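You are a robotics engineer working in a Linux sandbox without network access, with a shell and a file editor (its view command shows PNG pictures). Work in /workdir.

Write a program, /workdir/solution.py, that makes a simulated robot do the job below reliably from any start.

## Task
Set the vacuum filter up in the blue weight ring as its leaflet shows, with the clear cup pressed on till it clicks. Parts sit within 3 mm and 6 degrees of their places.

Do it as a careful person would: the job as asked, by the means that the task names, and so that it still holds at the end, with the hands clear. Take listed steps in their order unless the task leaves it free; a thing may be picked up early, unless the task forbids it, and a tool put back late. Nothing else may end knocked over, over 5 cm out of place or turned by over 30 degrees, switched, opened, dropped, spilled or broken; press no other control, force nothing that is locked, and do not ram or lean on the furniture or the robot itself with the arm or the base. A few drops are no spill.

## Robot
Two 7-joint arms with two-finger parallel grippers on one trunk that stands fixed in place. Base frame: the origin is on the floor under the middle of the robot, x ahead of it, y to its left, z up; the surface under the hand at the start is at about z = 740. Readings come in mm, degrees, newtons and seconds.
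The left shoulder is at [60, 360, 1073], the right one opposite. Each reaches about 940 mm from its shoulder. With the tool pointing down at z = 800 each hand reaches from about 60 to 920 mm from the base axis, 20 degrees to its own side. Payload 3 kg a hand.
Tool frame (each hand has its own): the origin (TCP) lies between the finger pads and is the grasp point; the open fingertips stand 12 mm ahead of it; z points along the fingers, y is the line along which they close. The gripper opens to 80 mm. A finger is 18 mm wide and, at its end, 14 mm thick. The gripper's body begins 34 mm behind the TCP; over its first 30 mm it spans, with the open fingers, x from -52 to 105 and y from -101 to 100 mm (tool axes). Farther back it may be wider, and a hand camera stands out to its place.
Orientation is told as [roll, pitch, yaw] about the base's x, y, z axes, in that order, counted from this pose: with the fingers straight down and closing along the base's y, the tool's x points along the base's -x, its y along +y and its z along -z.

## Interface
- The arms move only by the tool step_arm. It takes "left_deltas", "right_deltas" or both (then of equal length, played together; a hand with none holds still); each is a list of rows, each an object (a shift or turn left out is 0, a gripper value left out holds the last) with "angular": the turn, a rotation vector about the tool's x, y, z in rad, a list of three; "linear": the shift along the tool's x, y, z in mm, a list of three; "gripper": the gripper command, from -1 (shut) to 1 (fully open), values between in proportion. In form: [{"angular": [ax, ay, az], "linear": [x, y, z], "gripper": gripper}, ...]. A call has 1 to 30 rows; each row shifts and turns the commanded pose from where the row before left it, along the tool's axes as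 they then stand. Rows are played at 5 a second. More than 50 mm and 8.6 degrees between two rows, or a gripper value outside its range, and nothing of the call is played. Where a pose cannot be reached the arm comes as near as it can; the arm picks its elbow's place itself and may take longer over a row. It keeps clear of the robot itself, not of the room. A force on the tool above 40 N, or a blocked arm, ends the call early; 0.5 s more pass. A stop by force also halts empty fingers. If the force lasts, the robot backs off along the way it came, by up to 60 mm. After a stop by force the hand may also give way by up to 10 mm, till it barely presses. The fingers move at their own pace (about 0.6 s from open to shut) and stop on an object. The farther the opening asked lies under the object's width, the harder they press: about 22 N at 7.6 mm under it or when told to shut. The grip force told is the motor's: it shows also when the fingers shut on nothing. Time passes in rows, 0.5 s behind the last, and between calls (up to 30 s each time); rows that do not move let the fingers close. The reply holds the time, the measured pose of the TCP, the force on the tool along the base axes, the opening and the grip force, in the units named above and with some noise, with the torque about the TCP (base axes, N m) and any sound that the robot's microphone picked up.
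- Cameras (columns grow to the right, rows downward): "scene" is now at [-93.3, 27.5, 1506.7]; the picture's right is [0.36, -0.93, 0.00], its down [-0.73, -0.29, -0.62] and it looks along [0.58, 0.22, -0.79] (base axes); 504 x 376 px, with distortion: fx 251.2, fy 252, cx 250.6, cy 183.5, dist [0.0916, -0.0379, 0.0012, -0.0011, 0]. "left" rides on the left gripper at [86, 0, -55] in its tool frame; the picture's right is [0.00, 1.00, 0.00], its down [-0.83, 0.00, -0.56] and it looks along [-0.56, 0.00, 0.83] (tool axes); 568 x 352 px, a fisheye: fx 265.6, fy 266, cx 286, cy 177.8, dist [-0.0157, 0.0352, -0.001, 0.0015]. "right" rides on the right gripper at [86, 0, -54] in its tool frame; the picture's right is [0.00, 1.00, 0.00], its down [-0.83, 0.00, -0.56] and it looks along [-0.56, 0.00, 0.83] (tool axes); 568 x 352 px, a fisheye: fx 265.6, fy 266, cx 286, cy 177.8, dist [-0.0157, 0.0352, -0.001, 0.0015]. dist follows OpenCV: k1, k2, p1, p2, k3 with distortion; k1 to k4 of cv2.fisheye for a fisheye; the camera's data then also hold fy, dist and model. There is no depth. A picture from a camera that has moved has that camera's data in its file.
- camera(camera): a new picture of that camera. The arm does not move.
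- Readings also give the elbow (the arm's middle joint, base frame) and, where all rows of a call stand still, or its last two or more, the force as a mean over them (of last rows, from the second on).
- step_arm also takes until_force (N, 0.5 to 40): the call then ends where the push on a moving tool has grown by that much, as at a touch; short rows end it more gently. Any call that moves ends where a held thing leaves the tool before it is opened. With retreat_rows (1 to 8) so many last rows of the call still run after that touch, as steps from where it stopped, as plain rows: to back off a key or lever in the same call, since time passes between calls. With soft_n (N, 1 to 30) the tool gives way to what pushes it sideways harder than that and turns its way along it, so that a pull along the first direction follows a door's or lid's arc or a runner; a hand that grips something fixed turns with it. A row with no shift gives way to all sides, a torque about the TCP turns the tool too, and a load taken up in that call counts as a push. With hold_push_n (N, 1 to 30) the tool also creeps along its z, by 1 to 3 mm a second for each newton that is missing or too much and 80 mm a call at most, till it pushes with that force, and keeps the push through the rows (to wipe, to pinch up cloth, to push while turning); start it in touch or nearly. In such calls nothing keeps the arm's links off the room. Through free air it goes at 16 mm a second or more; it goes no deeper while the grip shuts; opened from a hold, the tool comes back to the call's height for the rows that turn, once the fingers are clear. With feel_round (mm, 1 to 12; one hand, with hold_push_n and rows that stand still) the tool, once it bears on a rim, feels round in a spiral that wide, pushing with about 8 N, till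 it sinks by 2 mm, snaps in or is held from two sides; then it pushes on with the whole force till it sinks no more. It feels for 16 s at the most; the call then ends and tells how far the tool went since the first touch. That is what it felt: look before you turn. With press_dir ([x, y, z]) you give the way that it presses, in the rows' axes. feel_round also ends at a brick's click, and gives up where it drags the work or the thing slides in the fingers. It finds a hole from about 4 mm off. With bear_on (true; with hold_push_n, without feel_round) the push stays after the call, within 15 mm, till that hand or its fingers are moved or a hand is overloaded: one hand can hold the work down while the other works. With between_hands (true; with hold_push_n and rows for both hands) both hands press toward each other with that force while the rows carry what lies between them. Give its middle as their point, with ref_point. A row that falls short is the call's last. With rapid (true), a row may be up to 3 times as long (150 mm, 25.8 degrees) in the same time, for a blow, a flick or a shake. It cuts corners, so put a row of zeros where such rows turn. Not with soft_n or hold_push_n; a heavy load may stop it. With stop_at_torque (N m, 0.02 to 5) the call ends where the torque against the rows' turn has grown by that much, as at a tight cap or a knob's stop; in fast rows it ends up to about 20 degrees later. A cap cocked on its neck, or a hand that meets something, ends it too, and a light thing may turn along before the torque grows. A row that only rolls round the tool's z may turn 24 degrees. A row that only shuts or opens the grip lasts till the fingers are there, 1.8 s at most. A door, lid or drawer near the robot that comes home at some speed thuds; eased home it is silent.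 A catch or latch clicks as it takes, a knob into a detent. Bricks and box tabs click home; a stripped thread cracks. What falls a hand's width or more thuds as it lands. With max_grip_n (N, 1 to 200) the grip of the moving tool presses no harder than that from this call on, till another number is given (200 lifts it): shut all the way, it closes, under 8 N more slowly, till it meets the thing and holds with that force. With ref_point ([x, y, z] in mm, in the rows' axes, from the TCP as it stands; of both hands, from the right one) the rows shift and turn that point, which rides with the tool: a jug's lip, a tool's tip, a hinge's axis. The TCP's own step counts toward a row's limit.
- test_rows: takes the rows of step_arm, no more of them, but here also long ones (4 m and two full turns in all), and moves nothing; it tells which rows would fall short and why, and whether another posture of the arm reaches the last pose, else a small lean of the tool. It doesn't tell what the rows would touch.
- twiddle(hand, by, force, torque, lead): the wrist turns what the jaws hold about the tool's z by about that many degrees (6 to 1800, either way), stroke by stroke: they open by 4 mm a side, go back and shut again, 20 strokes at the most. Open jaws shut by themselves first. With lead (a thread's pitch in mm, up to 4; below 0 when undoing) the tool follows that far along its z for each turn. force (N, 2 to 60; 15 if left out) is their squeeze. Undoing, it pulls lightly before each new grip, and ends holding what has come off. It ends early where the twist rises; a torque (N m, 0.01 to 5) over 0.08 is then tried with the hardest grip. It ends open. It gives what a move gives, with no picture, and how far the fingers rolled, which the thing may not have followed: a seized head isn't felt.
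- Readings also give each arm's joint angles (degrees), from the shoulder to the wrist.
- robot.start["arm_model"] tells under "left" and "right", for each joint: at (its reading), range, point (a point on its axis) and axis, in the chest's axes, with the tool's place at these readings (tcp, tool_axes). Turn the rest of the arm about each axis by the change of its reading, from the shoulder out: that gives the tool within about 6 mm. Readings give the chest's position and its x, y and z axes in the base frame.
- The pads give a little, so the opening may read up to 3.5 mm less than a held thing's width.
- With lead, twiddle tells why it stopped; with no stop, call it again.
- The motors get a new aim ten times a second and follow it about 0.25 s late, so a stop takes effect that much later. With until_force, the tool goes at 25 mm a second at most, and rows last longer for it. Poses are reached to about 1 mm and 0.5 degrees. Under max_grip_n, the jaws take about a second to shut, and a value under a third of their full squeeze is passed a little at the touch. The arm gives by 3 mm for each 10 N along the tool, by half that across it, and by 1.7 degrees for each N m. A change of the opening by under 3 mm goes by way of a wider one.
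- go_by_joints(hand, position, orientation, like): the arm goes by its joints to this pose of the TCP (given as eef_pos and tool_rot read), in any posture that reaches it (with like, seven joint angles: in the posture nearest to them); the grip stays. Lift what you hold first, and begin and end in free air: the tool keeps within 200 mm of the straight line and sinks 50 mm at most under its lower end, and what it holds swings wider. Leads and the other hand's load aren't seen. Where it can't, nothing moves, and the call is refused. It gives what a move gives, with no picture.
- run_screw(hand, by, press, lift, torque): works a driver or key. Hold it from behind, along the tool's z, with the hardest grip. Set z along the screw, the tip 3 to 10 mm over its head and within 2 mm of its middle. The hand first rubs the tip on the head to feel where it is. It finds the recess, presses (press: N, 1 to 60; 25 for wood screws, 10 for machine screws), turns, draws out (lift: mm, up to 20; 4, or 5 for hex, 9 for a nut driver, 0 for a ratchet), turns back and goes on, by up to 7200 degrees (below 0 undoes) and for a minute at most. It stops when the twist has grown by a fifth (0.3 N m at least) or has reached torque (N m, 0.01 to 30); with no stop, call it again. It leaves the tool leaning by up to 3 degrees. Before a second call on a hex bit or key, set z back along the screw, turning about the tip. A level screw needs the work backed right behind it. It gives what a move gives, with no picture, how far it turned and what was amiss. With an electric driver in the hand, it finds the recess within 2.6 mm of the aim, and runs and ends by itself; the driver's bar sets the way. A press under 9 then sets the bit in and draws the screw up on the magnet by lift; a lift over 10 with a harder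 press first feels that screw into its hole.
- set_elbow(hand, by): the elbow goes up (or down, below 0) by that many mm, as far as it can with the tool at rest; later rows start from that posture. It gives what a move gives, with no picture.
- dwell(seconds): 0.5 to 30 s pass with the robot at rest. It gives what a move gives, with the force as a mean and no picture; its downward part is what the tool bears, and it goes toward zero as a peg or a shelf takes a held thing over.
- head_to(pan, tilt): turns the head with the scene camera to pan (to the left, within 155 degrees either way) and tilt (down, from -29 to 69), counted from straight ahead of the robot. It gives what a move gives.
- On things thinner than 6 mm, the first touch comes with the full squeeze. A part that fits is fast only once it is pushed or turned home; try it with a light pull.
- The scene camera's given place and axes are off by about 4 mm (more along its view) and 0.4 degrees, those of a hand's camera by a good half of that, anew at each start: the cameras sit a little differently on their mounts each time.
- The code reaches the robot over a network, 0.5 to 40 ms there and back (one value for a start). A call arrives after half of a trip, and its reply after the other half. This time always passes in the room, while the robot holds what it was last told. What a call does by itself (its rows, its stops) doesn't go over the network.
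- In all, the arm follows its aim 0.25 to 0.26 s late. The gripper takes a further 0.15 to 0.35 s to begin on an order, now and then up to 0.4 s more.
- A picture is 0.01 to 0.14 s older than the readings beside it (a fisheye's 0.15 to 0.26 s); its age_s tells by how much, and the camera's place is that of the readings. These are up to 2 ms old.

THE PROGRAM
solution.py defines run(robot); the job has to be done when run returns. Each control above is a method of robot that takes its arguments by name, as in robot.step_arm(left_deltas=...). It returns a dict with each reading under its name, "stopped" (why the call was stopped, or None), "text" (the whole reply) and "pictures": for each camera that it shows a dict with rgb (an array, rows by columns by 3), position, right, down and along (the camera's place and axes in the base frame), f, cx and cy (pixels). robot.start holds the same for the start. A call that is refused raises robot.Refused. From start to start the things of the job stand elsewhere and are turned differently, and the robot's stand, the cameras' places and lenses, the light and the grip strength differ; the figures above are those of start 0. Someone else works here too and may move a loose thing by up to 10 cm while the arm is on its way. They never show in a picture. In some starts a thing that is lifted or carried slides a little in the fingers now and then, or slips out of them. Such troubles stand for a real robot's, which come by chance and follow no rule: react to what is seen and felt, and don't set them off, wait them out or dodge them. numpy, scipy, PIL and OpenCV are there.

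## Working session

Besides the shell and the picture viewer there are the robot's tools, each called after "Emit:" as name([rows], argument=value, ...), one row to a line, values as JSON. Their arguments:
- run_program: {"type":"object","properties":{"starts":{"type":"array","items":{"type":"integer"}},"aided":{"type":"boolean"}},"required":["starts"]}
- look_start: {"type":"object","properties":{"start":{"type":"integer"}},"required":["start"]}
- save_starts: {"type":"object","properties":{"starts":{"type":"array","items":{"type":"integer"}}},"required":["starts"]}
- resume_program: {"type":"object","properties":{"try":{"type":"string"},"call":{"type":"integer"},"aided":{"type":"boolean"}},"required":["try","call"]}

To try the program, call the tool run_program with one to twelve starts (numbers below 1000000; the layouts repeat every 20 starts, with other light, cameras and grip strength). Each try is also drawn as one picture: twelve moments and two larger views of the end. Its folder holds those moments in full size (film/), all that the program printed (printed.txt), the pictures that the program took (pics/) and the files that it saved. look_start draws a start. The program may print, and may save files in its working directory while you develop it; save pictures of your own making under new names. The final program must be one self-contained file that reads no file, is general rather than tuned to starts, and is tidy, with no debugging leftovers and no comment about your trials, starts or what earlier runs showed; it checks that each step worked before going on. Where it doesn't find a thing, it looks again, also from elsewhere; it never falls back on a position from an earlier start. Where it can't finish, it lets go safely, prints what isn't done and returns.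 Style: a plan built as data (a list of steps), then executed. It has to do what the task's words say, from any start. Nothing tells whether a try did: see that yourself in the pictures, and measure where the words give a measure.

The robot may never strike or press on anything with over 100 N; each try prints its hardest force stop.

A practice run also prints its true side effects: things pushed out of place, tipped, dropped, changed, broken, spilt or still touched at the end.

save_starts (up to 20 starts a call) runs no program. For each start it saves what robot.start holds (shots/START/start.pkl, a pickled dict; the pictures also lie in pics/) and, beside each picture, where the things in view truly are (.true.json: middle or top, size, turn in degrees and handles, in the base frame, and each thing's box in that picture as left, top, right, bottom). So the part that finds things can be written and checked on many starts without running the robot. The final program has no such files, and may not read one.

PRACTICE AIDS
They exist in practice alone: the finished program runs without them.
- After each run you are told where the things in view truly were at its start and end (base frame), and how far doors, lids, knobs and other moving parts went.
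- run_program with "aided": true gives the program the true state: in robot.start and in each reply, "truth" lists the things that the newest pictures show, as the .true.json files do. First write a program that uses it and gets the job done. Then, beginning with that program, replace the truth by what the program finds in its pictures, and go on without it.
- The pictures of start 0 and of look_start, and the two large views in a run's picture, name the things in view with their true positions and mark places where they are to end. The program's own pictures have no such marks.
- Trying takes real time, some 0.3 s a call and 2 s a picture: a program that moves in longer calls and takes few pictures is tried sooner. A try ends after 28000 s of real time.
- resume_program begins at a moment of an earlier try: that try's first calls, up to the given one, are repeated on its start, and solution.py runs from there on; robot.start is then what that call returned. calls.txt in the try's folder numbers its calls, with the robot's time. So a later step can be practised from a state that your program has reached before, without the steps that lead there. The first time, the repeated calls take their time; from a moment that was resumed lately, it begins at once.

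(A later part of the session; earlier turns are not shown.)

View /workdir/runs/049_start237/film.png

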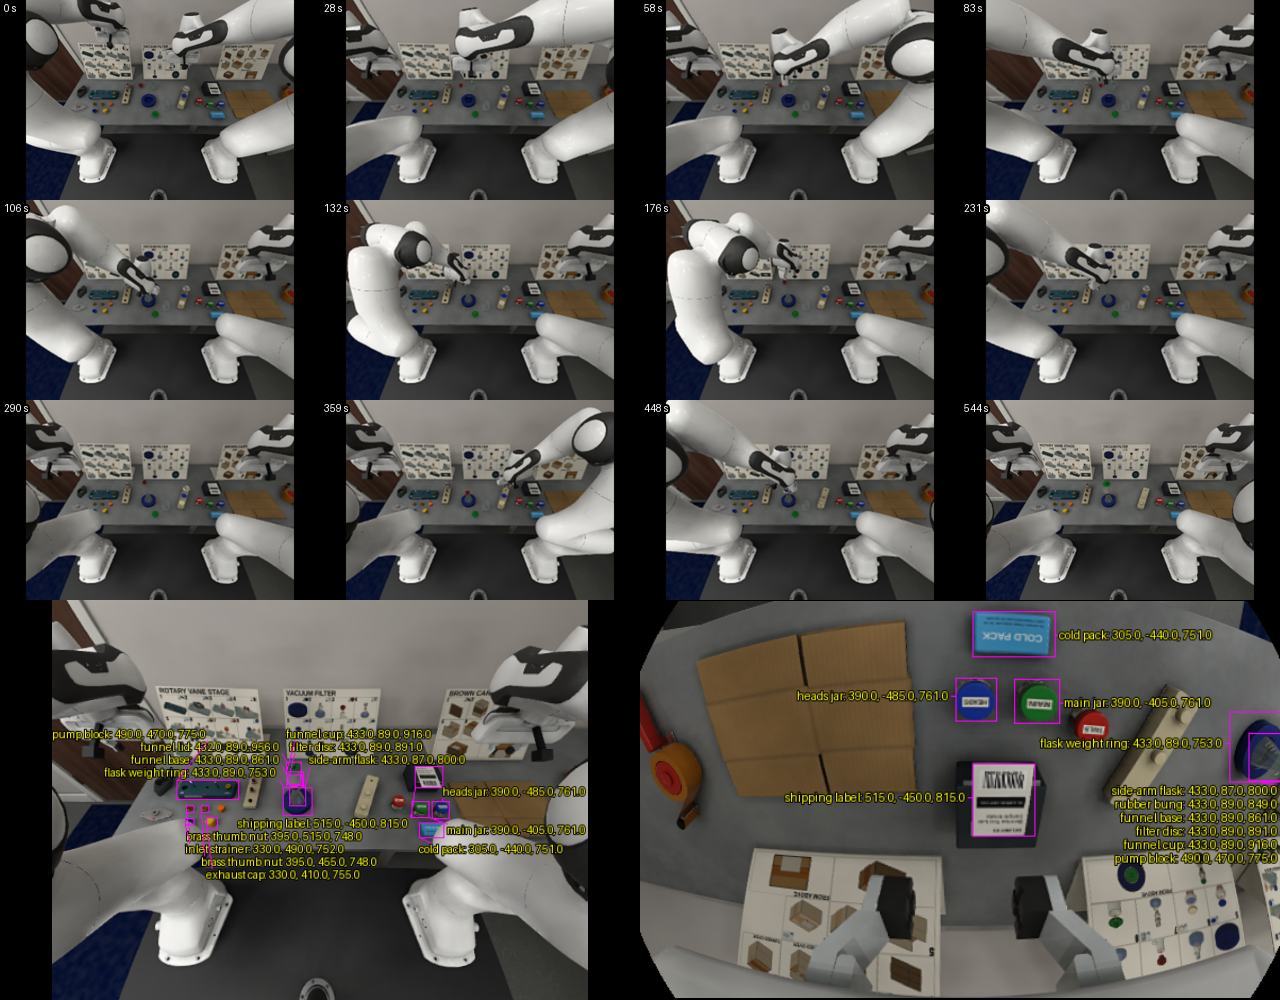

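Emit:
run_program(starts=[240,241,242,243,244,245,246,247,248,249])

```text
start 240: the program ran to its end; ended at 367 s after 278 calls; force stops 0; side effects: none; picture: runs/050_start240/film.png
truly, at the start (base frame, mm): flask weight ring middle [508.0, 156.0, 753.0], turned -25.0 degrees; side-arm flask middle [679.0, 49.0, 792.0], turned -92.0 degrees; rubber bung middle [430.0, 353.0, 751.0], turned -78.0 degrees; funnel base middle [625.0, -52.0, 776.0], turned -91.0 degrees; sieve plate middle [547.0, -50.0, 792.0], turned -91.0 degrees; filter disc middle [472.0, -48.0, 793.0], turned -91.0 degrees; funnel lid middle [366.0, 199.0, 753.0], turned 107.0 degrees; funnel cup middle [653.0, 155.0, 774.0], turned 59.0 degrees; funnel stand middle [547.0, -50.0, 765.0], turned -91.0 degrees; tails jar middle [520.0, -175.0, 761.0], turned -90.0 degrees; exhaust poppet middle [526.0, 430.0, 757.0], turned -90.0 degrees; pump vane middle [575.0, 430.0, 771.0], turned -90.0 degrees; main jar middle [490.0, -255.0, 761.0], turned -90.0 degrees; exhaust cap middle [430.0, 560.0, 755.0], turned -90.0 degrees; drive coupling middle [495.0, 540.0, 750.0], turned -90.0 degrees; shipping label middle [615.0, -300.0, 815.0], turned -90.0 degrees
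truly, at the end (base frame, mm): flask weight ring middle [508.0, 156.0, 753.0], turned -25.0 degrees; side-arm flask middle [507.0, 154.0, 800.0], turned -93.0 degrees; rubber bung middle [508.0, 157.0, 849.0], turned -87.0 degrees; funnel base middle [508.0, 156.0, 861.0], turned -81.0 degrees; filter disc middle [508.0, 157.0, 891.0], turned -81.0 degrees; funnel lid middle [508.0, 156.0, 956.0], turned 117.0 degrees; funnel cup middle [508.0, 156.0, 916.0], turned 59.0 degrees; exhaust cap middle [430.0, 560.0, 755.0], turned -90.0 degrees; brown carton left bottom flap middle [428.0, -495.0, 748.0], turned to 0.0 degrees (shut 90.0, open 0.0); brown carton front bottom flap middle [424.0, -525.0, 742.0], turned to 0.0 degrees (shut 90.0, open 0.0); drive coupling middle [495.0, 540.0, 750.0], turned -90.0 degrees; exhaust poppet middle [526.0, 430.0, 757.0], turned -90.0 degrees; brown carton left wall middle [515.0, -495.0, 748.0], turned to 2.0 degrees (shut 90.0, open 0.0); inlet strainer middle [430.0, 640.0, 752.0], turned -90.0 degrees; brown carton middle [515.0, -525.0, 742.0], turned -90.0 degrees; brass thumb nut middle [495.0, 605.0, 748.0], turned -90.0 degrees
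truly, parts that move: brown carton left bottom flap turns from 90 (shut) to 0 (open) degrees: 0 at the start, 0 to 0 on the way, 0 at the end; brown carton front bottom flap turns from 90 (shut) to 0 (open) degrees: 0 at the start, 0 to 0 on the way, 0 at the end; brown carton left wall turns from 90 (shut) to 0 (open) degrees: 2 at the start, 2 to 2 on the way, 2 at the end; brown carton back bottom flap turns from 90 (shut) to 0 (open) degrees: 0 at the start, 0 to 0 on the way, 0 at the end
The vacuum filter is set up.

start 241: the program ran to its end; ended at 395 s after 303 calls; force stops 0; side effects: none; picture: runs/050_start241/film.png
truly, at the start (base frame, mm): flask weight ring middle [515.0, -54.0, 753.0], turned 176.0 degrees; side-arm flask middle [415.0, 103.0, 792.0], turned -68.0 degrees; rubber bung middle [311.0, -136.0, 751.0], turned 44.0 degrees; funnel base middle [589.0, -205.0, 776.0], turned -73.0 degrees; sieve plate middle [515.0, -228.0, 792.0], turned -73.0 degrees; filter disc middle [443.0, -251.0, 793.0], turned -73.0 degrees; funnel lid middle [340.0, 205.0, 753.0], turned 132.0 degrees; funnel cup middle [332.0, -44.0, 774.0], turned -104.0 degrees; shipping label middle [515.0, -450.0, 815.0], turned -90.0 degrees; label feeder middle [541.0, -450.0, 777.0], turned -90.0 degrees; funnel stand middle [515.0, -228.0, 765.0], turned -73.0 degrees; tails jar middle [420.0, -325.0, 761.0], turned -90.0 degrees; main jar middle [390.0, -405.0, 761.0], turned -90.0 degrees; heads jar middle [390.0, -485.0, 761.0], turned -90.0 degrees; slotted rotor middle [574.0, 280.0, 782.0], turned -90.0 degrees; pump vane middle [522.0, 280.0, 771.0], turned -90.0 degrees
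truly, at the end (base frame, mm): flask weight ring middle [515.0, -54.0, 753.0], turned 176.0 degrees; side-arm flask middle [515.0, -56.0, 800.0], turned -82.0 degrees; rubber bung middle [515.0, -54.0, 849.0], turned 55.0 degrees; funnel base middle [515.0, -53.0, 861.0], turned -63.0 degrees; sieve plate middle [515.0, -54.0, 886.0], turned -63.0 degrees; filter disc middle [515.0, -54.0, 891.0], turned -123.0 degrees; funnel lid middle [515.0, -53.0, 956.0], turned 107.0 degrees; funnel cup middle [515.0, -53.0, 916.0], turned -114.0 degrees; shipping label middle [515.0, -450.0, 815.0], turned -90.0 degrees; heads jar middle [390.0, -485.0, 761.0], turned -90.0 degrees; inlet strainer middle [330.0, 490.0, 752.0], turned -90.0 degrees; brass thumb nut middle [395.0, 515.0, 748.0], turned -90.0 degrees; main jar middle [390.0, -405.0, 761.0], turned -90.0 degrees; brass thumb nut middle [395.0, 455.0, 748.0], turned -90.0 degrees; exhaust cap middle [330.0, 410.0, 755.0], turned -90.0 degrees; cold pack middle [305.0, -440.0, 751.0], turned -90.0 degrees
truly, parts that move: brown carton left wall turns from 90 (shut) to 0 (open) degrees: 2 at the start, 2 to 2 on the way, 2 at the end; brown carton left bottom flap turns from 90 (shut) to 0 (open) degrees: 0 at the start, 0 to 0 on the way, 0 at the end
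The vacuum filter is set up.

start 242: the program ran to its end; ended at 386 s after 301 calls; force stops 0; side effects: none; picture: runs/050_start242/film.png
truly, at the start (base frame, mm): flask weight ring middle [514.0, 44.0, 753.0], turned 161.0 degrees; side-arm flask middle [653.0, 114.0, 792.0], turned 119.0 degrees; rubber bung middle [446.0, 236.0, 751.0], turned 96.0 degrees; funnel base middle [620.0, -134.0, 776.0], turned -89.0 degrees; sieve plate middle [542.0, -135.0, 792.0], turned -89.0 degrees; filter disc middle [467.0, -136.0, 793.0], turned -89.0 degrees; funnel lid middle [388.0, -143.0, 753.0], turned 91.0 degrees; funnel cup middle [339.0, 29.0, 774.0], turned 29.0 degrees; pump vane middle [572.0, 330.0, 771.0], turned -90.0 degrees; pump vane middle [525.0, 330.0, 771.0], turned -90.0 degrees; slotted rotor middle [624.0, 330.0, 782.0], turned -90.0 degrees; rotor stand middle [550.0, 330.0, 753.0], turned -90.0 degrees; exhaust poppet middle [476.0, 330.0, 757.0], turned -90.0 degrees; shipping label middle [565.0, -400.0, 815.0], turned -90.0 degrees; tails jar middle [470.0, -275.0, 761.0], turned -90.0 degrees; funnel stand middle [542.0, -135.0, 765.0], turned -89.0 degrees
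truly, at the end (base frame, mm): flask weight ring middle [514.0, 44.0, 753.0], turned 161.0 degrees; side-arm flask middle [513.0, 47.0, 800.0], turned 108.0 degrees; rubber bung middle [514.0, 45.0, 849.0], turned 66.0 degrees; funnel base middle [514.0, 45.0, 861.0], turned -80.0 degrees; filter disc middle [514.0, 44.0, 891.0], turned -79.0 degrees; funnel lid middle [514.0, 45.0, 956.0], turned 90.0 degrees; funnel cup middle [514.0, 45.0, 916.0], turned 39.0 degrees; exhaust cap middle [380.0, 460.0, 755.0], turned -90.0 degrees; inlet strainer middle [380.0, 540.0, 752.0], turned -90.0 degrees; heads jar middle [440.0, -435.0, 761.0], turned -90.0 degrees; brass thumb nut middle [445.0, 505.0, 748.0], turned -90.0 degrees; shipping label middle [565.0, -400.0, 815.0], turned -90.0 degrees; drive coupling middle [445.0, 440.0, 750.0], turned -90.0 degrees; brass thumb nut middle [445.0, 565.0, 748.0], turned -90.0 degrees; brown carton left bottom flap middle [378.0, -595.0, 748.0], turned to 0.0 degrees (shut 90.0, open 0.0); cold pack middle [355.0, -390.0, 751.0], turned -90.0 degrees
truly, parts that move: brown carton left bottom flap turns from 90 (shut) to 0 (open) degrees: 0 at the start, 0 to 0 on the way, 0 at the end; brown carton left wall turns from 90 (shut) to 0 (open) degrees: 2 at the start, 2 to 2 on the way, 2 at the end; brown carton front bottom flap turns from 90 (shut) to 0 (open) degrees: 0 at the start, 0 to 0 on the way, 0 at the end
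The vacuum filter is set up.

start 243: the program ran to its end; ended at 413 s after 315 calls; force stops 0; side effects: none; picture: runs/050_start243/film.png
truly, at the start (base frame, mm): flask weight ring middle [542.0, -41.0, 753.0], turned -71.0 degrees; side-arm flask middle [427.0, 104.0, 792.0], turned 29.0 degrees; rubber bung middle [421.0, -87.0, 751.0], turned -22.0 degrees; funnel base middle [592.0, -214.0, 776.0], turned -98.0 degrees; sieve plate middle [515.0, -203.0, 792.0], turned -98.0 degrees; filter disc middle [441.0, -193.0, 793.0], turned -98.0 degrees; funnel lid middle [320.0, 135.0, 753.0], turned -162.0 degrees; funnel cup middle [318.0, -93.0, 774.0], turned 64.0 degrees; slotted rotor middle [574.0, 280.0, 782.0], turned -90.0 degrees; pump vane middle [522.0, 280.0, 771.0], turned -90.0 degrees; shipping label middle [515.0, -450.0, 815.0], turned -90.0 degrees; funnel stand middle [515.0, -203.0, 765.0], turned -98.0 degrees; pump vane middle [475.0, 280.0, 771.0], turned -90.0 degrees; rotor stand middle [500.0, 280.0, 753.0], turned -90.0 degrees; tails jar middle [420.0, -325.0, 761.0], turned -90.0 degrees; label feeder middle [541.0, -450.0, 777.0], turned -90.0 degrees
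truly, at the end (base frame, mm): flask weight ring middle [542.0, -41.0, 753.0], turned -71.0 degrees; side-arm flask middle [544.0, -41.0, 800.0], turned 18.0 degrees; rubber bung middle [541.0, -41.0, 849.0], turned -30.0 degrees; funnel base middle [540.0, -42.0, 861.0], turned -88.0 degrees; filter disc middle [541.0, -42.0, 891.0], turned -88.0 degrees; funnel lid middle [541.0, -42.0, 956.0], turned -165.0 degrees; funnel cup middle [540.0, -42.0, 916.0], turned 73.0 degrees; shipping label middle [515.0, -450.0, 815.0], turned -90.0 degrees; heads jar middle [390.0, -485.0, 761.0], turned -90.0 degrees; inlet strainer middle [330.0, 490.0, 752.0], turned -90.0 degrees; brass thumb nut middle [395.0, 515.0, 748.0], turned -90.0 degrees; brass thumb nut middle [395.0, 455.0, 748.0], turned -90.0 degrees; main jar middle [390.0, -405.0, 761.0], turned -90.0 degrees; exhaust cap middle [330.0, 410.0, 755.0], turned -90.0 degrees; cold pack middle [305.0, -440.0, 751.0], turned -90.0 degrees; drive coupling middle [395.0, 390.0, 750.0], turned -90.0 degrees
truly, parts that move: brown carton left wall turns from 90 (shut) to 0 (open) degrees: 2 at the start, 2 to 2 on the way, 2 at the end; brown carton left bottom flap turns from 90 (shut) to 0 (open) degrees: 0 at the start, 0 to 0 on the way, 0 at the end
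The vacuum filter is set up.

start 244: the program ran to its end; ended at 375 s after 281 calls; force stops 0; side effects: none; picture: runs/050_start244/film.png
truly, at the start (base frame, mm): flask weight ring middle [316.0, 46.0, 753.0], turned -24.0 degrees; side-arm flask middle [486.0, 38.0, 792.0], turned 51.0 degrees; rubber bung middle [286.0, -118.0, 751.0], turned -86.0 degrees; funnel base middle [585.0, -111.0, 776.0], turned -84.0 degrees; sieve plate middle [508.0, -119.0, 792.0], turned -84.0 degrees; filter disc middle [433.0, -127.0, 793.0], turned -84.0 degrees; funnel lid middle [360.0, 211.0, 753.0], turned 94.0 degrees; funnel cup middle [619.0, 93.0, 774.0], turned 44.0 degrees; slotted rotor middle [574.0, 330.0, 782.0], turned -90.0 degrees; pump vane middle [522.0, 330.0, 771.0], turned -90.0 degrees; pump vane middle [475.0, 330.0, 771.0], turned -90.0 degrees; funnel stand middle [508.0, -119.0, 765.0], turned -84.0 degrees; rotor stand middle [500.0, 330.0, 753.0], turned -90.0 degrees; exhaust poppet middle [426.0, 330.0, 757.0], turned -90.0 degrees; shipping label middle [515.0, -400.0, 815.0], turned -90.0 degrees; tails jar middle [420.0, -275.0, 761.0], turned -90.0 degrees
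truly, at the end (base frame, mm): flask weight ring middle [316.0, 46.0, 753.0], turned -24.0 degrees; side-arm flask middle [317.0, 48.0, 800.0], turned 61.0 degrees; rubber bung middle [316.0, 46.0, 849.0], turned -86.0 degrees; funnel base middle [316.0, 45.0, 861.0], turned -74.0 degrees; filter disc middle [316.0, 47.0, 891.0], turned -74.0 degrees; funnel lid middle [316.0, 45.0, 956.0], turned 64.0 degrees; funnel cup middle [316.0, 45.0, 916.0], turned 35.0 degrees; shipping label middle [515.0, -400.0, 815.0], turned -90.0 degrees; heads jar middle [390.0, -435.0, 761.0], turned -90.0 degrees; exhaust cap middle [330.0, 460.0, 755.0], turned -90.0 degrees; brass thumb nut middle [395.0, 505.0, 748.0], turned -90.0 degrees; inlet strainer middle [330.0, 540.0, 752.0], turned -90.0 degrees; drive coupling middle [395.0, 440.0, 750.0], turned -90.0 degrees; brass thumb nut middle [395.0, 565.0, 748.0], turned -90.0 degrees; brown carton left wall middle [415.0, -595.0, 748.0], turned to 2.0 degrees (shut 90.0, open 0.0); pump block middle [490.0, 520.0, 775.0], turned -90.0 degrees
truly, parts that move: brown carton left wall turns from 90 (shut) to 0 (open) degrees: 2 at the start, 2 to 2 on the way, 2 at the end; brown carton left bottom flap turns from 90 (shut) to 0 (open) degrees: 0 at the start, 0 to 0 on the way, 0 at the end
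The vacuum filter is set up.

start 245: the program ran to its end; ended at 1544 s after 924 calls; force stops 0; side effects: none; picture: runs/050_start245/film.png
truly, at the start (base frame, mm): flask weight ring middle [434.0, -120.0, 753.0], turned 11.0 degrees; side-arm flask middle [576.0, -68.0, 792.0], turned 144.0 degrees; rubber bung middle [287.0, -148.0, 751.0], turned 5.0 degrees; funnel base middle [592.0, -287.0, 776.0], turned -99.0 degrees; sieve plate middle [515.0, -275.0, 792.0], turned -99.0 degrees; filter disc middle [441.0, -263.0, 793.0], turned -99.0 degrees; funnel lid middle [311.0, 207.0, 753.0], turned -125.0 degrees; funnel cup middle [393.0, 68.0, 774.0], turned -92.0 degrees; shipping label middle [515.0, -500.0, 815.0], turned -90.0 degrees; pump vane middle [475.0, 230.0, 771.0], turned -90.0 degrees; tails jar middle [420.0, -375.0, 761.0], turned -90.0 degrees; pump vane middle [522.0, 230.0, 771.0], turned -90.0 degrees; slotted rotor middle [574.0, 230.0, 782.0], turned -90.0 degrees; exhaust poppet middle [426.0, 230.0, 757.0], turned -90.0 degrees; main jar middle [390.0, -455.0, 761.0], turned -90.0 degrees; label feeder middle [541.0, -500.0, 777.0], turned -90.0 degrees
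truly, at the end (base frame, mm): flask weight ring middle [434.0, -120.0, 753.0], turned 11.0 degrees; side-arm flask middle [432.0, -147.0, 784.0], turned 178.0 degrees; rubber bung middle [449.0, -199.0, 754.0], turned -60.0 degrees; funnel base middle [462.0, -197.0, 760.0], turned -106.0 degrees; filter disc middle [450.0, -336.0, 743.0], turned 16.0 degrees; funnel lid middle [311.0, 207.0, 753.0], turned -125.0 degrees; funnel cup middle [297.0, 27.0, 774.0], turned -86.0 degrees; shipping label middle [515.0, -500.0, 815.0], turned -90.0 degrees; heads jar middle [390.0, -535.0, 761.0], turned -90.0 degrees; main jar middle [390.0, -455.0, 761.0], turned -90.0 degrees; brass thumb nut middle [395.0, 465.0, 748.0], turned -90.0 degrees; inlet strainer middle [330.0, 440.0, 752.0], turned -90.0 degrees; cold pack middle [305.0, -490.0, 751.0], turned -90.0 degrees; brass thumb nut middle [395.0, 405.0, 748.0], turned -90.0 degrees; stator cover middle [370.0, 580.0, 750.0], turned -90.0 degrees; label feeder middle [541.0, -500.0, 777.0], turned -90.0 degrees
truly, parts that move: brown carton left wall turns from 90 (shut) to 0 (open) degrees: 2 at the start, 2 to 2 on the way, 2 at the end; brown carton left bottom flap turns from 90 (shut) to 0 (open) degrees: 0 at the start, 0 to 0 on the way, 0 at the end
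Setback: the right hand has lost what it held
Setback: the funnel base is no longer where it was
Setback: the bung is not to be found
Setback: the bung is not to be found
Setback: the bung is not to be found
Setback: the bung is not to be found
Not in place: flask, bung, funnel base, sieve, filter disc, cup, lid

start 246: the program ran to its end; ended at 448 s after 334 calls; force stops 0; side effects: none; picture: runs/050_start246/film.png
truly, at the start (base frame, mm): flask weight ring middle [615.0, -116.0, 753.0], turned -98.0 degrees; side-arm flask middle [491.0, -196.0, 792.0], turned 82.0 degrees; rubber bung middle [735.0, -180.0, 751.0], turned 161.0 degrees; funnel base middle [753.0, -292.0, 776.0], turned -96.0 degrees; sieve plate middle [676.0, -284.0, 792.0], turned -96.0 degrees; filter disc middle [601.0, -275.0, 793.0], turned -96.0 degrees; funnel lid middle [533.0, 54.0, 753.0], turned -136.0 degrees; funnel cup middle [747.0, -18.0, 774.0], turned -97.0 degrees; pump vane middle [672.0, 230.0, 771.0], turned -90.0 degrees; pump vane middle [625.0, 230.0, 771.0], turned -90.0 degrees; slotted rotor middle [724.0, 230.0, 782.0], turned -90.0 degrees; exhaust poppet middle [576.0, 230.0, 757.0], turned -90.0 degrees; rotor stand middle [650.0, 230.0, 753.0], turned -90.0 degrees; tails jar middle [570.0, -375.0, 761.0], turned -90.0 degrees; main jar middle [540.0, -455.0, 761.0], turned -90.0 degrees; drive coupling middle [545.0, 340.0, 750.0], turned -90.0 degrees
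truly, at the end (base frame, mm): flask weight ring middle [615.0, -116.0, 753.0], turned -98.0 degrees; side-arm flask middle [615.0, -114.0, 800.0], turned 83.0 degrees; rubber bung middle [615.0, -116.0, 849.0], turned -161.0 degrees; funnel base middle [615.0, -116.0, 861.0], turned -86.0 degrees; sieve plate middle [614.0, -117.0, 886.0], turned -86.0 degrees; filter disc middle [614.0, -116.0, 891.0], turned -96.0 degrees; funnel lid middle [614.0, -116.0, 956.0], turned -146.0 degrees; funnel cup middle [615.0, -116.0, 916.0], turned -87.0 degrees; cold pack middle [455.0, -490.0, 751.0], turned -90.0 degrees; inlet strainer middle [480.0, 440.0, 752.0], turned -90.0 degrees; heads jar middle [540.0, -535.0, 761.0], turned -90.0 degrees; main jar middle [540.0, -455.0, 761.0], turned -90.0 degrees; exhaust cap middle [480.0, 360.0, 755.0], turned -90.0 degrees; brass thumb nut middle [545.0, 465.0, 748.0], turned -90.0 degrees; stator cover middle [520.0, 580.0, 750.0], turned -90.0 degrees; brass thumb nut middle [545.0, 405.0, 748.0], turned -90.0 degrees
truly, parts that move: brown carton left bottom flap turns from 90 (shut) to 0 (open) degrees: 0 at the start, 0 to 0 on the way, 0 at the end; brown carton front bottom flap turns from 90 (shut) to 0 (open) degrees: 0 at the start, 0 to 0 on the way, 0 at the end
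Setback: the flask is no longer where it was
The vacuum filter is set up.

start 247: the program ran to its end; ended at 400 s after 312 calls; force stops 0; side effects: none; picture: runs/050_start247/film.png
truly, at the start (base frame, mm): flask weight ring middle [609.0, 42.0, 753.0], turned -10.0 degrees; side-arm flask middle [744.0, 168.0, 792.0], turned 81.0 degrees; rubber bung middle [483.0, 148.0, 751.0], turned 13.0 degrees; funnel base middle [635.0, -128.0, 776.0], turned -92.0 degrees; sieve plate middle [557.0, -126.0, 792.0], turned -92.0 degrees; filter disc middle [482.0, -123.0, 793.0], turned -92.0 degrees; funnel lid middle [539.0, 278.0, 753.0], turned 12.0 degrees; funnel cup middle [594.0, 174.0, 774.0], turned -34.0 degrees; funnel stand middle [557.0, -126.0, 765.0], turned -92.0 degrees; tails jar middle [570.0, -225.0, 761.0], turned -90.0 degrees; main jar middle [540.0, -305.0, 761.0], turned -90.0 degrees; shipping label middle [665.0, -350.0, 815.0], turned -90.0 degrees; label feeder middle [691.0, -350.0, 777.0], turned -90.0 degrees; cold pack middle [455.0, -340.0, 751.0], turned -90.0 degrees; exhaust poppet middle [576.0, 380.0, 757.0], turned -90.0 degrees; pump vane middle [625.0, 380.0, 771.0], turned -90.0 degrees
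truly, at the end (base frame, mm): flask weight ring middle [609.0, 42.0, 753.0], turned -10.0 degrees; side-arm flask middle [609.0, 45.0, 800.0], turned 81.0 degrees; rubber bung middle [609.0, 42.0, 849.0], turned 16.0 degrees; funnel base middle [609.0, 42.0, 861.0], turned -82.0 degrees; filter disc middle [608.0, 42.0, 891.0], turned -83.0 degrees; funnel lid middle [609.0, 42.0, 956.0], turned -18.0 degrees; funnel cup middle [609.0, 42.0, 916.0], turned -23.0 degrees; exhaust cap middle [480.0, 510.0, 755.0], turned -90.0 degrees; brown carton left bottom flap middle [478.0, -545.0, 748.0], turned to 0.0 degrees (shut 90.0, open 0.0); inlet strainer middle [480.0, 590.0, 752.0], turned -90.0 degrees; brown carton front bottom flap middle [474.0, -575.0, 742.0], turned to 0.0 degrees (shut 90.0, open 0.0); drive coupling middle [545.0, 490.0, 750.0], turned -90.0 degrees; cold pack middle [455.0, -340.0, 751.0], turned -90.0 degrees; heads jar middle [540.0, -385.0, 761.0], turned -90.0 degrees; brass thumb nut middle [545.0, 555.0, 748.0], turned -90.0 degrees; brown carton left wall middle [565.0, -545.0, 748.0], turned to 2.0 degrees (shut 90.0, open 0.0)
truly, parts that move: brown carton left bottom flap turns from 90 (shut) to 0 (open) degrees: 0 at the start, 0 to 0 on the way, 0 at the end; brown carton front bottom flap turns from 90 (shut) to 0 (open) degrees: 0 at the start, 0 to 0 on the way, 0 at the end; brown carton left wall turns from 90 (shut) to 0 (open) degrees: 2 at the start, 2 to 2 on the way, 2 at the end
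The vacuum filter is set up.

start 248: the program ran to its end; ended at 380 s after 284 calls; force stops 0; side effects: none; picture: runs/050_start248/film.png
truly, at the start (base frame, mm): flask weight ring middle [489.0, -50.0, 753.0], turned 165.0 degrees; side-arm flask middle [662.0, 4.0, 792.0], turned -168.0 degrees; rubber bung middle [731.0, -183.0, 751.0], turned -4.0 degrees; funnel base middle [661.0, -251.0, 776.0], turned -103.0 degrees; sieve plate middle [585.0, -233.0, 792.0], turned -103.0 degrees; filter disc middle [512.0, -216.0, 793.0], turned -103.0 degrees; funnel lid middle [512.0, 112.0, 753.0], turned -44.0 degrees; funnel cup middle [613.0, 139.0, 774.0], turned 76.0 degrees; tails jar middle [570.0, -325.0, 761.0], turned -90.0 degrees; pump vane middle [672.0, 280.0, 771.0], turned -90.0 degrees; pump vane middle [625.0, 280.0, 771.0], turned -90.0 degrees; main jar middle [540.0, -405.0, 761.0], turned -90.0 degrees; slotted rotor middle [724.0, 280.0, 782.0], turned -90.0 degrees; shipping label middle [665.0, -450.0, 815.0], turned -90.0 degrees; funnel stand middle [585.0, -233.0, 765.0], turned -103.0 degrees; exhaust poppet middle [576.0, 280.0, 757.0], turned -90.0 degrees
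truly, at the end (base frame, mm): flask weight ring middle [489.0, -50.0, 753.0], turned 165.0 degrees; side-arm flask middle [486.0, -49.0, 800.0], turned -178.0 degrees; rubber bung middle [489.0, -50.0, 849.0], turned 16.0 degrees; funnel base middle [490.0, -50.0, 861.0], turned -83.0 degrees; filter disc middle [491.0, -50.0, 891.0], turned -84.0 degrees; funnel lid middle [489.0, -50.0, 956.0], turned -44.0 degrees; funnel cup middle [490.0, -50.0, 916.0], turned 76.0 degrees; inlet strainer middle [480.0, 490.0, 752.0], turned -90.0 degrees; cold pack middle [455.0, -440.0, 751.0], turned -90.0 degrees; exhaust cap middle [480.0, 410.0, 755.0], turned -90.0 degrees; heads jar middle [540.0, -485.0, 761.0], turned -90.0 degrees; brass thumb nut middle [545.0, 515.0, 748.0], turned -90.0 degrees; brass thumb nut middle [545.0, 455.0, 748.0], turned -90.0 degrees; main jar middle [540.0, -405.0, 761.0], turned -90.0 degrees; brown carton left bottom flap middle [478.0, -645.0, 748.0], turned to 0.0 degrees (shut 90.0, open 0.0); drive coupling middle [545.0, 390.0, 750.0], turned -90.0 degrees
truly, parts that move: brown carton left bottom flap turns from 90 (shut) to 0 (open) degrees: 0 at the start, 0 to 0 on the way, 0 at the end; brown carton front bottom flap turns from 90 (shut) to 0 (open) degrees: 0 at the start, 0 to 0 on the way, 0 at the end; brown carton left wall turns from 90 (shut) to 0 (open) degrees: 2 at the start, 2 to 2 on the way, 2 at the end
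The vacuum filter is set up.

start 249: the program ran to its end; ended at 351 s after 280 calls; force stops 0; side effects: none; picture: runs/050_start249/film.png
truly, at the start (base frame, mm): flask weight ring middle [570.0, 90.0, 753.0], turned -101.0 degrees; side-arm flask middle [731.0, 105.0, 792.0], turned -130.0 degrees; rubber bung middle [384.0, 270.0, 751.0], turned 166.0 degrees; funnel base middle [591.0, -61.0, 776.0], turned -61.0 degrees; sieve plate middle [523.0, -99.0, 792.0], turned -61.0 degrees; filter disc middle [457.0, -135.0, 793.0], turned -61.0 degrees; funnel lid middle [474.0, 259.0, 753.0], turned 150.0 degrees; funnel cup middle [441.0, 146.0, 774.0], turned -54.0 degrees; pump vane middle [575.0, 380.0, 771.0], turned -90.0 degrees; exhaust poppet middle [526.0, 380.0, 757.0], turned -90.0 degrees; pump vane middle [622.0, 380.0, 771.0], turned -90.0 degrees; funnel stand middle [523.0, -99.0, 765.0], turned -61.0 degrees; drive coupling middle [495.0, 490.0, 750.0], turned -90.0 degrees; rotor stand middle [600.0, 380.0, 753.0], turned -90.0 degrees; tails jar middle [520.0, -225.0, 761.0], turned -90.0 degrees; slotted rotor middle [674.0, 380.0, 782.0], turned -90.0 degrees
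truly, at the end (base frame, mm): flask weight ring middle [570.0, 90.0, 753.0], turned -101.0 degrees; side-arm flask middle [569.0, 88.0, 800.0], turned -130.0 degrees; rubber bung middle [571.0, 90.0, 849.0], turned 166.0 degrees; funnel base middle [571.0, 90.0, 861.0], turned -62.0 degrees; filter disc middle [571.0, 91.0, 891.0], turned -42.0 degrees; funnel lid middle [571.0, 90.0, 956.0], turned 130.0 degrees; funnel cup middle [571.0, 90.0, 916.0], turned -54.0 degrees; exhaust cap middle [430.0, 510.0, 755.0], turned -90.0 degrees; brown carton left bottom flap middle [428.0, -545.0, 748.0], turned to 0.0 degrees (shut 90.0, open 0.0); inlet strainer middle [430.0, 590.0, 752.0], turned -90.0 degrees; drive coupling middle [495.0, 490.0, 750.0], turned -90.0 degrees; brown carton front bottom flap middle [424.0, -575.0, 742.0], turned to 0.0 degrees (shut 90.0, open 0.0); brass thumb nut middle [495.0, 555.0, 748.0], turned -90.0 degrees; heads jar middle [490.0, -385.0, 761.0], turned -90.0 degrees; brown carton left wall middle [515.0, -545.0, 748.0], turned to 2.0 degrees (shut 90.0, open 0.0); cold pack middle [405.0, -340.0, 751.0], turned -90.0 degrees
truly, parts that move: brown carton left bottom flap turns from 90 (shut) to 0 (open) degrees: 0 at the start, 0 to 0 on the way, 0 at the end; brown carton front bottom flap turns from 90 (shut) to 0 (open) degrees: 0 at the start, 0 to 0 on the way, 0 at the end; brown carton left wall turns from 90 (shut) to 0 (open) degrees: 2 at the start, 2 to 2 on the way, 2 at the end
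The vacuum filter is set up.
```

View /workdir/runs/050_start245/film.png

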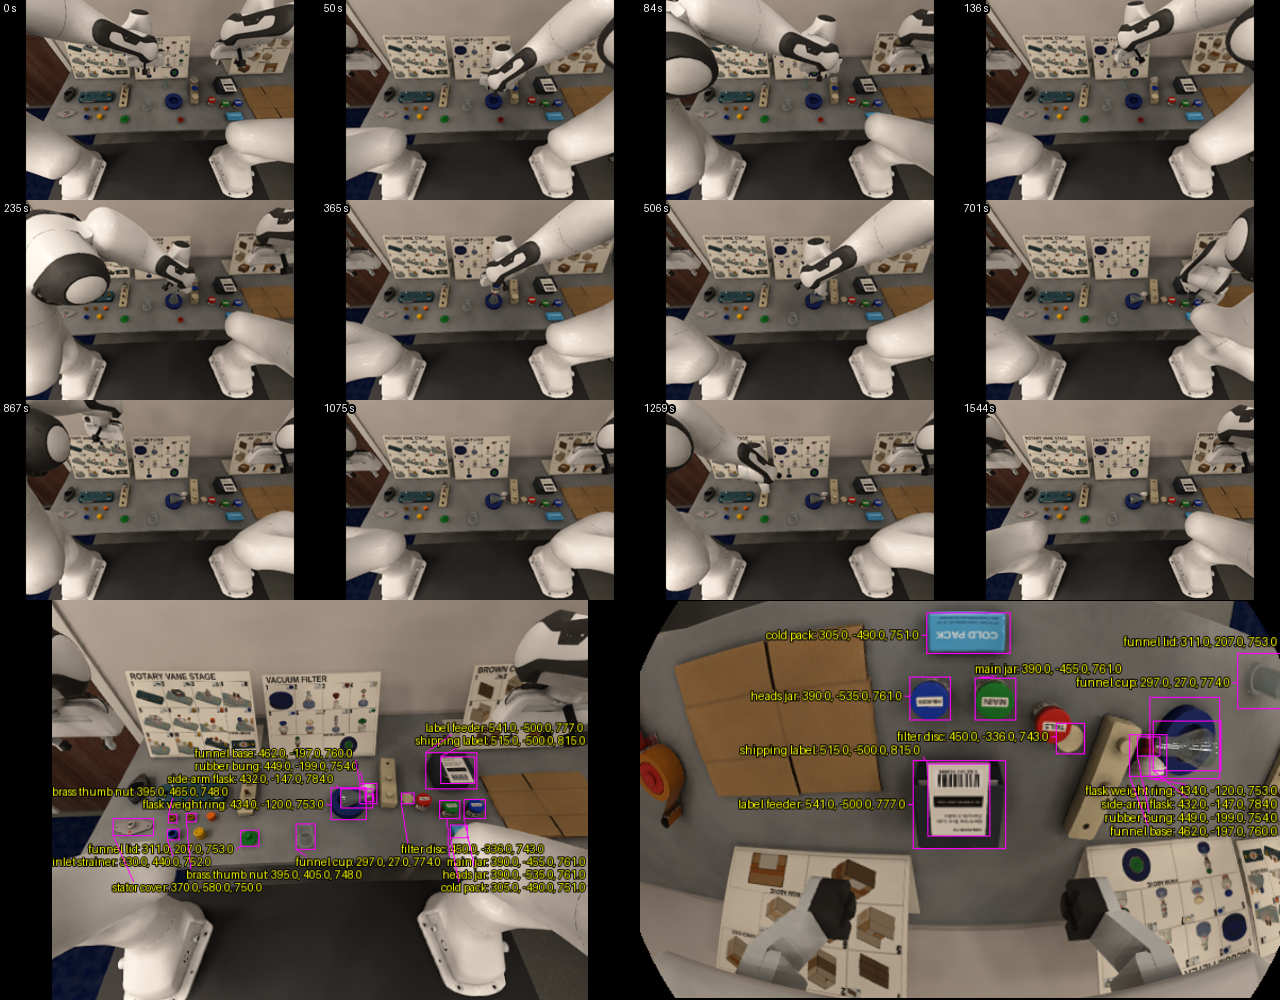

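```bash
cd /workdir/runs/050_start245; ls; cat printed.txt; ls pics | wc -l; head -c 1500 calls.txt; echo; sed -n '150,330p' calls.txt | cut -c1-170
```

```text
calls.txt
film
film.png
pics
printed.txt
solution.py
Setback: the right hand has lost what it held
Setback: the funnel base is no longer where it was
Setback: the bung is not to be found
Setback: the bung is not to be found
Setback: the bung is not to be found
Setback: the bung is not to be found
Not in place: flask, bung, funnel base, sieve, filter disc, cup, lid
338
1 1.3 s step_arm
2 2.3 s step_arm
3 3.4 s step_arm
4 4.3 s step_arm
5 4.3 s test_rows
6 5.4 s step_arm
7 7.2 s step_arm
8 9.7 s step_arm
9 10.8 s dwell
10 10.8 s camera
11 13.0 s step_arm
12 14.1 s dwell
13 14.1 s camera
14 16.7 s step_arm
15 17.8 s dwell
16 17.8 s camera
17 17.9 s test_rows
18 19.0 s step_arm
19 23.3 s step_arm
20 27.7 s step_arm
21 28.8 s step_arm
22 29.9 s dwell
23 29.9 s camera
24 32.5 s step_arm
25 33.6 s dwell
26 33.6 s camera
27 35.8 s step_arm
28 36.9 s step_arm
29 38.0 s dwell
30 38.0 s camera
31 45.2 s step_arm
32 46.5 s step_arm
33 47.7 s dwell
34 47.7 s camera
35 49.2 s step_arm
36 50.4 s dwell
37 50.4 s camera
38 54.0 s step_arm
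39 55.1 s dwell
40 55.1 s camera
41 56.7 s step_arm
42 57.8 s dwell
43 57.8 s camera
44 58.0 s test_rows
45 59.4 s step_arm
46 62.5 s step_arm
47 67.6 s step_arm
48 68.7 s step_arm
49 70.0 s step_arm
50 71.2 s dwell
51 71.2 s camera
52 72.8 s step_arm
53 73.9 s dwell
54 73.9 s camera
55 77.5 s step_arm
56 78.6 s dwell
57 78.6 s camera
58 80.1 s step_arm
59 81.2 s step_arm
60 82.4 s dwell
61 82.4 s camera
62 83.6 s test_rows
63 84.9 s step_arm
64 90.0 s step_arm
65 90.0 s test_rows
66 91.0 s step_arm
67 94.9 s step_arm
68 96.8 s step_arm
69 97.9 s step_arm
70 99.0 s dwell
71 99.1 s camera
72 101.9 s step_arm
73 103.0 s step_arm
74 104.1 s dwell
75 104.1 s camera
76 106.2 s step_arm
77 107.3 s step_arm
78 108.4 s step_arm
79 110.1 s step_arm
80 111.3 s step_arm
81 112.8 s step_arm
82 114.1 s step_arm
83 114.2 s test_rows
84
150 225.2 s step_arm
151 226.3 s step_arm
152 227.5 s step_arm
153 228.6 s step_arm
154 229.7 s step_arm
155 231.1 s step_arm
156 232.4 s step_arm
157 234.2 s step_arm
158 235.3 s dwell
159 235.3 s camera
160 236.0 s test_rows
161 237.4 s step_arm
162 239.1 s step_arm
163 240.4 s step_arm
164 241.5 s step_arm
165 242.7 s dwell
166 242.7 s camera
167 245.2 s step_arm
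168 246.3 s step_arm
169 247.5 s dwell
170 247.5 s camera
171 249.2 s step_arm
172 250.3 s step_arm
173 251.8 s step_arm
174 252.9 s step_arm
175 254.0 s step_arm
176 255.2 s step_arm
177 256.3 s step_arm
178 257.8 s step_arm
179 259.1 s step_arm
180 259.2 s test_rows
181 260.9 s step_arm
182 263.1 s step_arm
183 264.2 s dwell
184 264.2 s camera
185 266.0 s step_arm
186 267.1 s step_arm
187 268.2 s step_arm
188 269.4 s step_arm
189 270.7 s step_arm
190 271.8 s step_arm
191 272.9 s step_arm
192 274.1 s step_arm
193 275.2 s step_arm
194 276.6 s step_arm
195 277.9 s step_arm
196 279.6 s step_arm
197 280.8 s dwell
198 280.8 s camera
199 281.2 s test_rows
200 282.9 s step_arm
201 288.1 s step_arm
202 288.1 s test_rows
203 289.0 s step_arm
204 291.7 s step_arm
205 293.6 s step_arm
206 294.8 s dwell
207 294.8 s camera
208 298.0 s step_arm
209 299.1 s step_arm
210 300.2 s dwell
211 300.2 s camera
212 302.2 s step_arm
213 303.9 s step_arm
214 305.0 s step_arm
215 306.2 s step_arm
216 307.3 s step_arm
217 308.4 s step_arm
218 310.6 s step_arm
219 312.5 s step_arm
220 312.6 s test_rows
221 314.2 s step_arm
222 316.9 s step_arm
223 318.0 s dwell
224 318.0 s camera
225 320.1 s step_arm
226 321.3 s step_arm
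227 322.4 s step_arm
228 323.5 s step_arm
229 325.6 s step_arm
230 326.7 s step_arm
231 327.9 s step_arm
232 329.0 s step_arm
233 330.1 s step_arm
234 331.4 s step_arm
235 332.5 s step_arm
236 334.2 s step_arm
237 335.3 s dwell
238 335.4 s camera
239 336.3 s test_rows
240 337.2 s step_arm
241 339.2 s step_arm
242 340.5 s step_arm
243 341.6 s step_arm
244 342.7 s dwell
245 342.8 s camera
246 345.5 s step_arm
247 346.6 s step_arm
248 347.7 s dwell
249 347.8 s camera
250 349.2 s step_arm
251 350.3 s step_arm
252 351.6 s step_arm
253 352.8 s step_arm
254 353.9 s step_arm
255 355.0 s step_arm
256 356.1 s step_arm
257 358.1 s step_arm
258 359.5 s step_arm
259 359.5 s test_rows
260 361.3 s step_arm
261 363.4 s step_arm
262 364.5 s dwell
263 364.6 s camera
264 366.4 s step_arm
265 367.6 s step_arm
266 368.7 s step_arm
267 369.8 s step_arm
268 371.1 s step_arm
269 372.4 s step_arm
270 374.1 s step_arm
271 375.2 s dwell
272 375.2 s camera
273 375.6 s test_rows
274 376.9 s step_arm
275 378.7 s step_arm
276 380.2 s step_arm
277 381.3 s step_arm
278 382.4 s dwell
279 382.5 s camera
280 385.2 s step_arm
281 386.4 s dwell
282 386.4 s camera
283 388.0 s step_arm
284 389.2 s step_arm
285 390.3 s step_arm
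286 391.6 s step_arm
287 392.7 s step_arm
288 393.8 s step_arm
289 395.0 s step_arm
290 396.1 s step_arm
291 397.8 s step_arm
292 399.1 s step_arm
293 399.2 s test_rows
294 400.9 s step_arm
295 403.0 s step_arm
296 404.2 s dwell
297 404.2 s camera
298 406.0 s step_arm
299 407.1 s step_arm
300 408.2 s step_arm
301 409.4 s step_arm
302 410.8 s step_arm
303 412.5 s step_arm
304 413.6 s dwell
305 413.6 s camera
306 414.1 s test_rows
307 415.5 s step_arm
308 417.4 s step_arm
309 418.9 s step_arm
310 420.0 s step_arm
311 421.2 s dwell
312 421.2 s camera
313 424.0 s step_arm
314 425.1 s dwell
315 425.1 s camera
316 427.0 s step_arm
317 428.1 s step_arm
318 430.2 s step_arm
319 431.4 s step_arm
320 433.1 s step_arm
321 434.4 s step_arm
322 434.4 s test_rows
323 436.6 s step_arm
324 438.9 s step_arm
325 440.0 s dwell
326 440.1 s camera
327 442.2 s step_arm
328 443.7 s step_arm
329 443.9 s test_rows
330 445.2 s step_arm
```

```bash
cd /workdir/runs/050_start245; sed -n '326,385p' calls.txt | tr '\n' ';'; echo; ls pics | grep png | sed -n '25,75p' | tr '\n' ' '; grep -n camera calls.txt | awk -F: '{printf "%d:%s ", NR, $1}' | cut -c1-600
```

```text
326 440.1 s camera;327 442.2 s step_arm;328 443.7 s step_arm;329 443.9 s test_rows;330 445.2 s step_arm;331 449.1 s step_arm;332 449.1 s test_rows;333 453.9 s step_arm;334 455.4 s step_arm;335 456.5 s dwell;336 456.5 s camera;337 456.6 s test_rows;338 460.2 s step_arm;339 461.3 s dwell;340 461.3 s camera;341 464.2 s test_rows;342 465.7 s step_arm;343 471.0 s step_arm;344 471.0 s test_rows;345 476.6 s step_arm;346 479.3 s step_arm;347 480.4 s step_arm;348 481.8 s step_arm;349 483.5 s step_arm;350 483.7 s test_rows;351 485.1 s step_arm;352 487.0 s step_arm;353 488.1 s step_arm;354 489.2 s step_arm;355 490.4 s dwell;356 490.4 s camera;357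 490.6 s test_rows;358 491.8 s step_arm;359 492.9 s step_arm;360 496.4 s step_arm;361 497.6 s step_arm;362 498.7 s dwell;363 498.7 s camera;364 498.9 s test_rows;365 500.1 s step_arm;366 506.0 s step_arm;367 507.1 s step_arm;368 508.2 s dwell;369 508.3 s camera;370 524.5 s test_rows;371 526.1 s step_arm;372 529.6 s step_arm;373 530.7 s dwell;374 530.8 s camera;375 531.1 s test_rows;376 534.6 s step_arm;377 535.7 s dwell;378 535.8 s camera;379 536.0 s test_rows;380 542.0 s step_arm;381 543.1 s dwell;382 543.1 s camera;383 543.5 s test_rows;384 547.6 s step_arm;385 549.3 s step_arm;
138_right.png 143_right.png 148_right.png 160_left.png 163_left.png 173_left.png 189_left.png 196_left.png 200_left.png 216_left.png 231_left.png 241_right.png 245_right.png 259_right.png 274_right.png 281_right.png 286_right.png 301_right.png 310_right.png 317_right.png 321_right.png 336_right.png 345_right.png 352_right.png 355_right.png 367_right.png 378_left.png 382_left.png 399_right.png 406_right.png 413_right.png 418_right.png 423_right.png 427_right.png 432_right.png 436_right.png 441_right.png 447_right.png 451_right.png 458_right.png 465_left.png 468_left.png 471_left.png 479_right.png 482_right.png 485_right.png 490_right.png 494_right.png 499_right.png 503_right.png 508_right.png 1:10 2:13 3:16 4:23 5:26 6:30 7:34 8:37 9:40 10:43 11:51 12:54 13:57 14:61 15:71 16:75 17:93 18:97 19:102 20:106 21:110 22:115 23:119 24:123 25:133 26:136 27:145 28:159 29:166 30:170 31:184 32:198 33:207 34:211 35:224 36:238 37:245 38:249 39:263 40:272 41:279 42:282 43:297 44:305 45:312 46:315 47:326 48:336 49:340 50:356 51:363 52:369 53:374 54:378 55:382 56:387 57:391 58:395 59:401 60:405 61:411 62:418 63:421 64:424 65:431 66:434 67:437 68:442 69:446 70:450 71:454 72:459 73:463 74:470 75:474 76:478 77:482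 78:487 79:491 80:500 81:506 82:511 83:515 84:519 85:524 86:528 87:532 88:538 89:542 90:5
```

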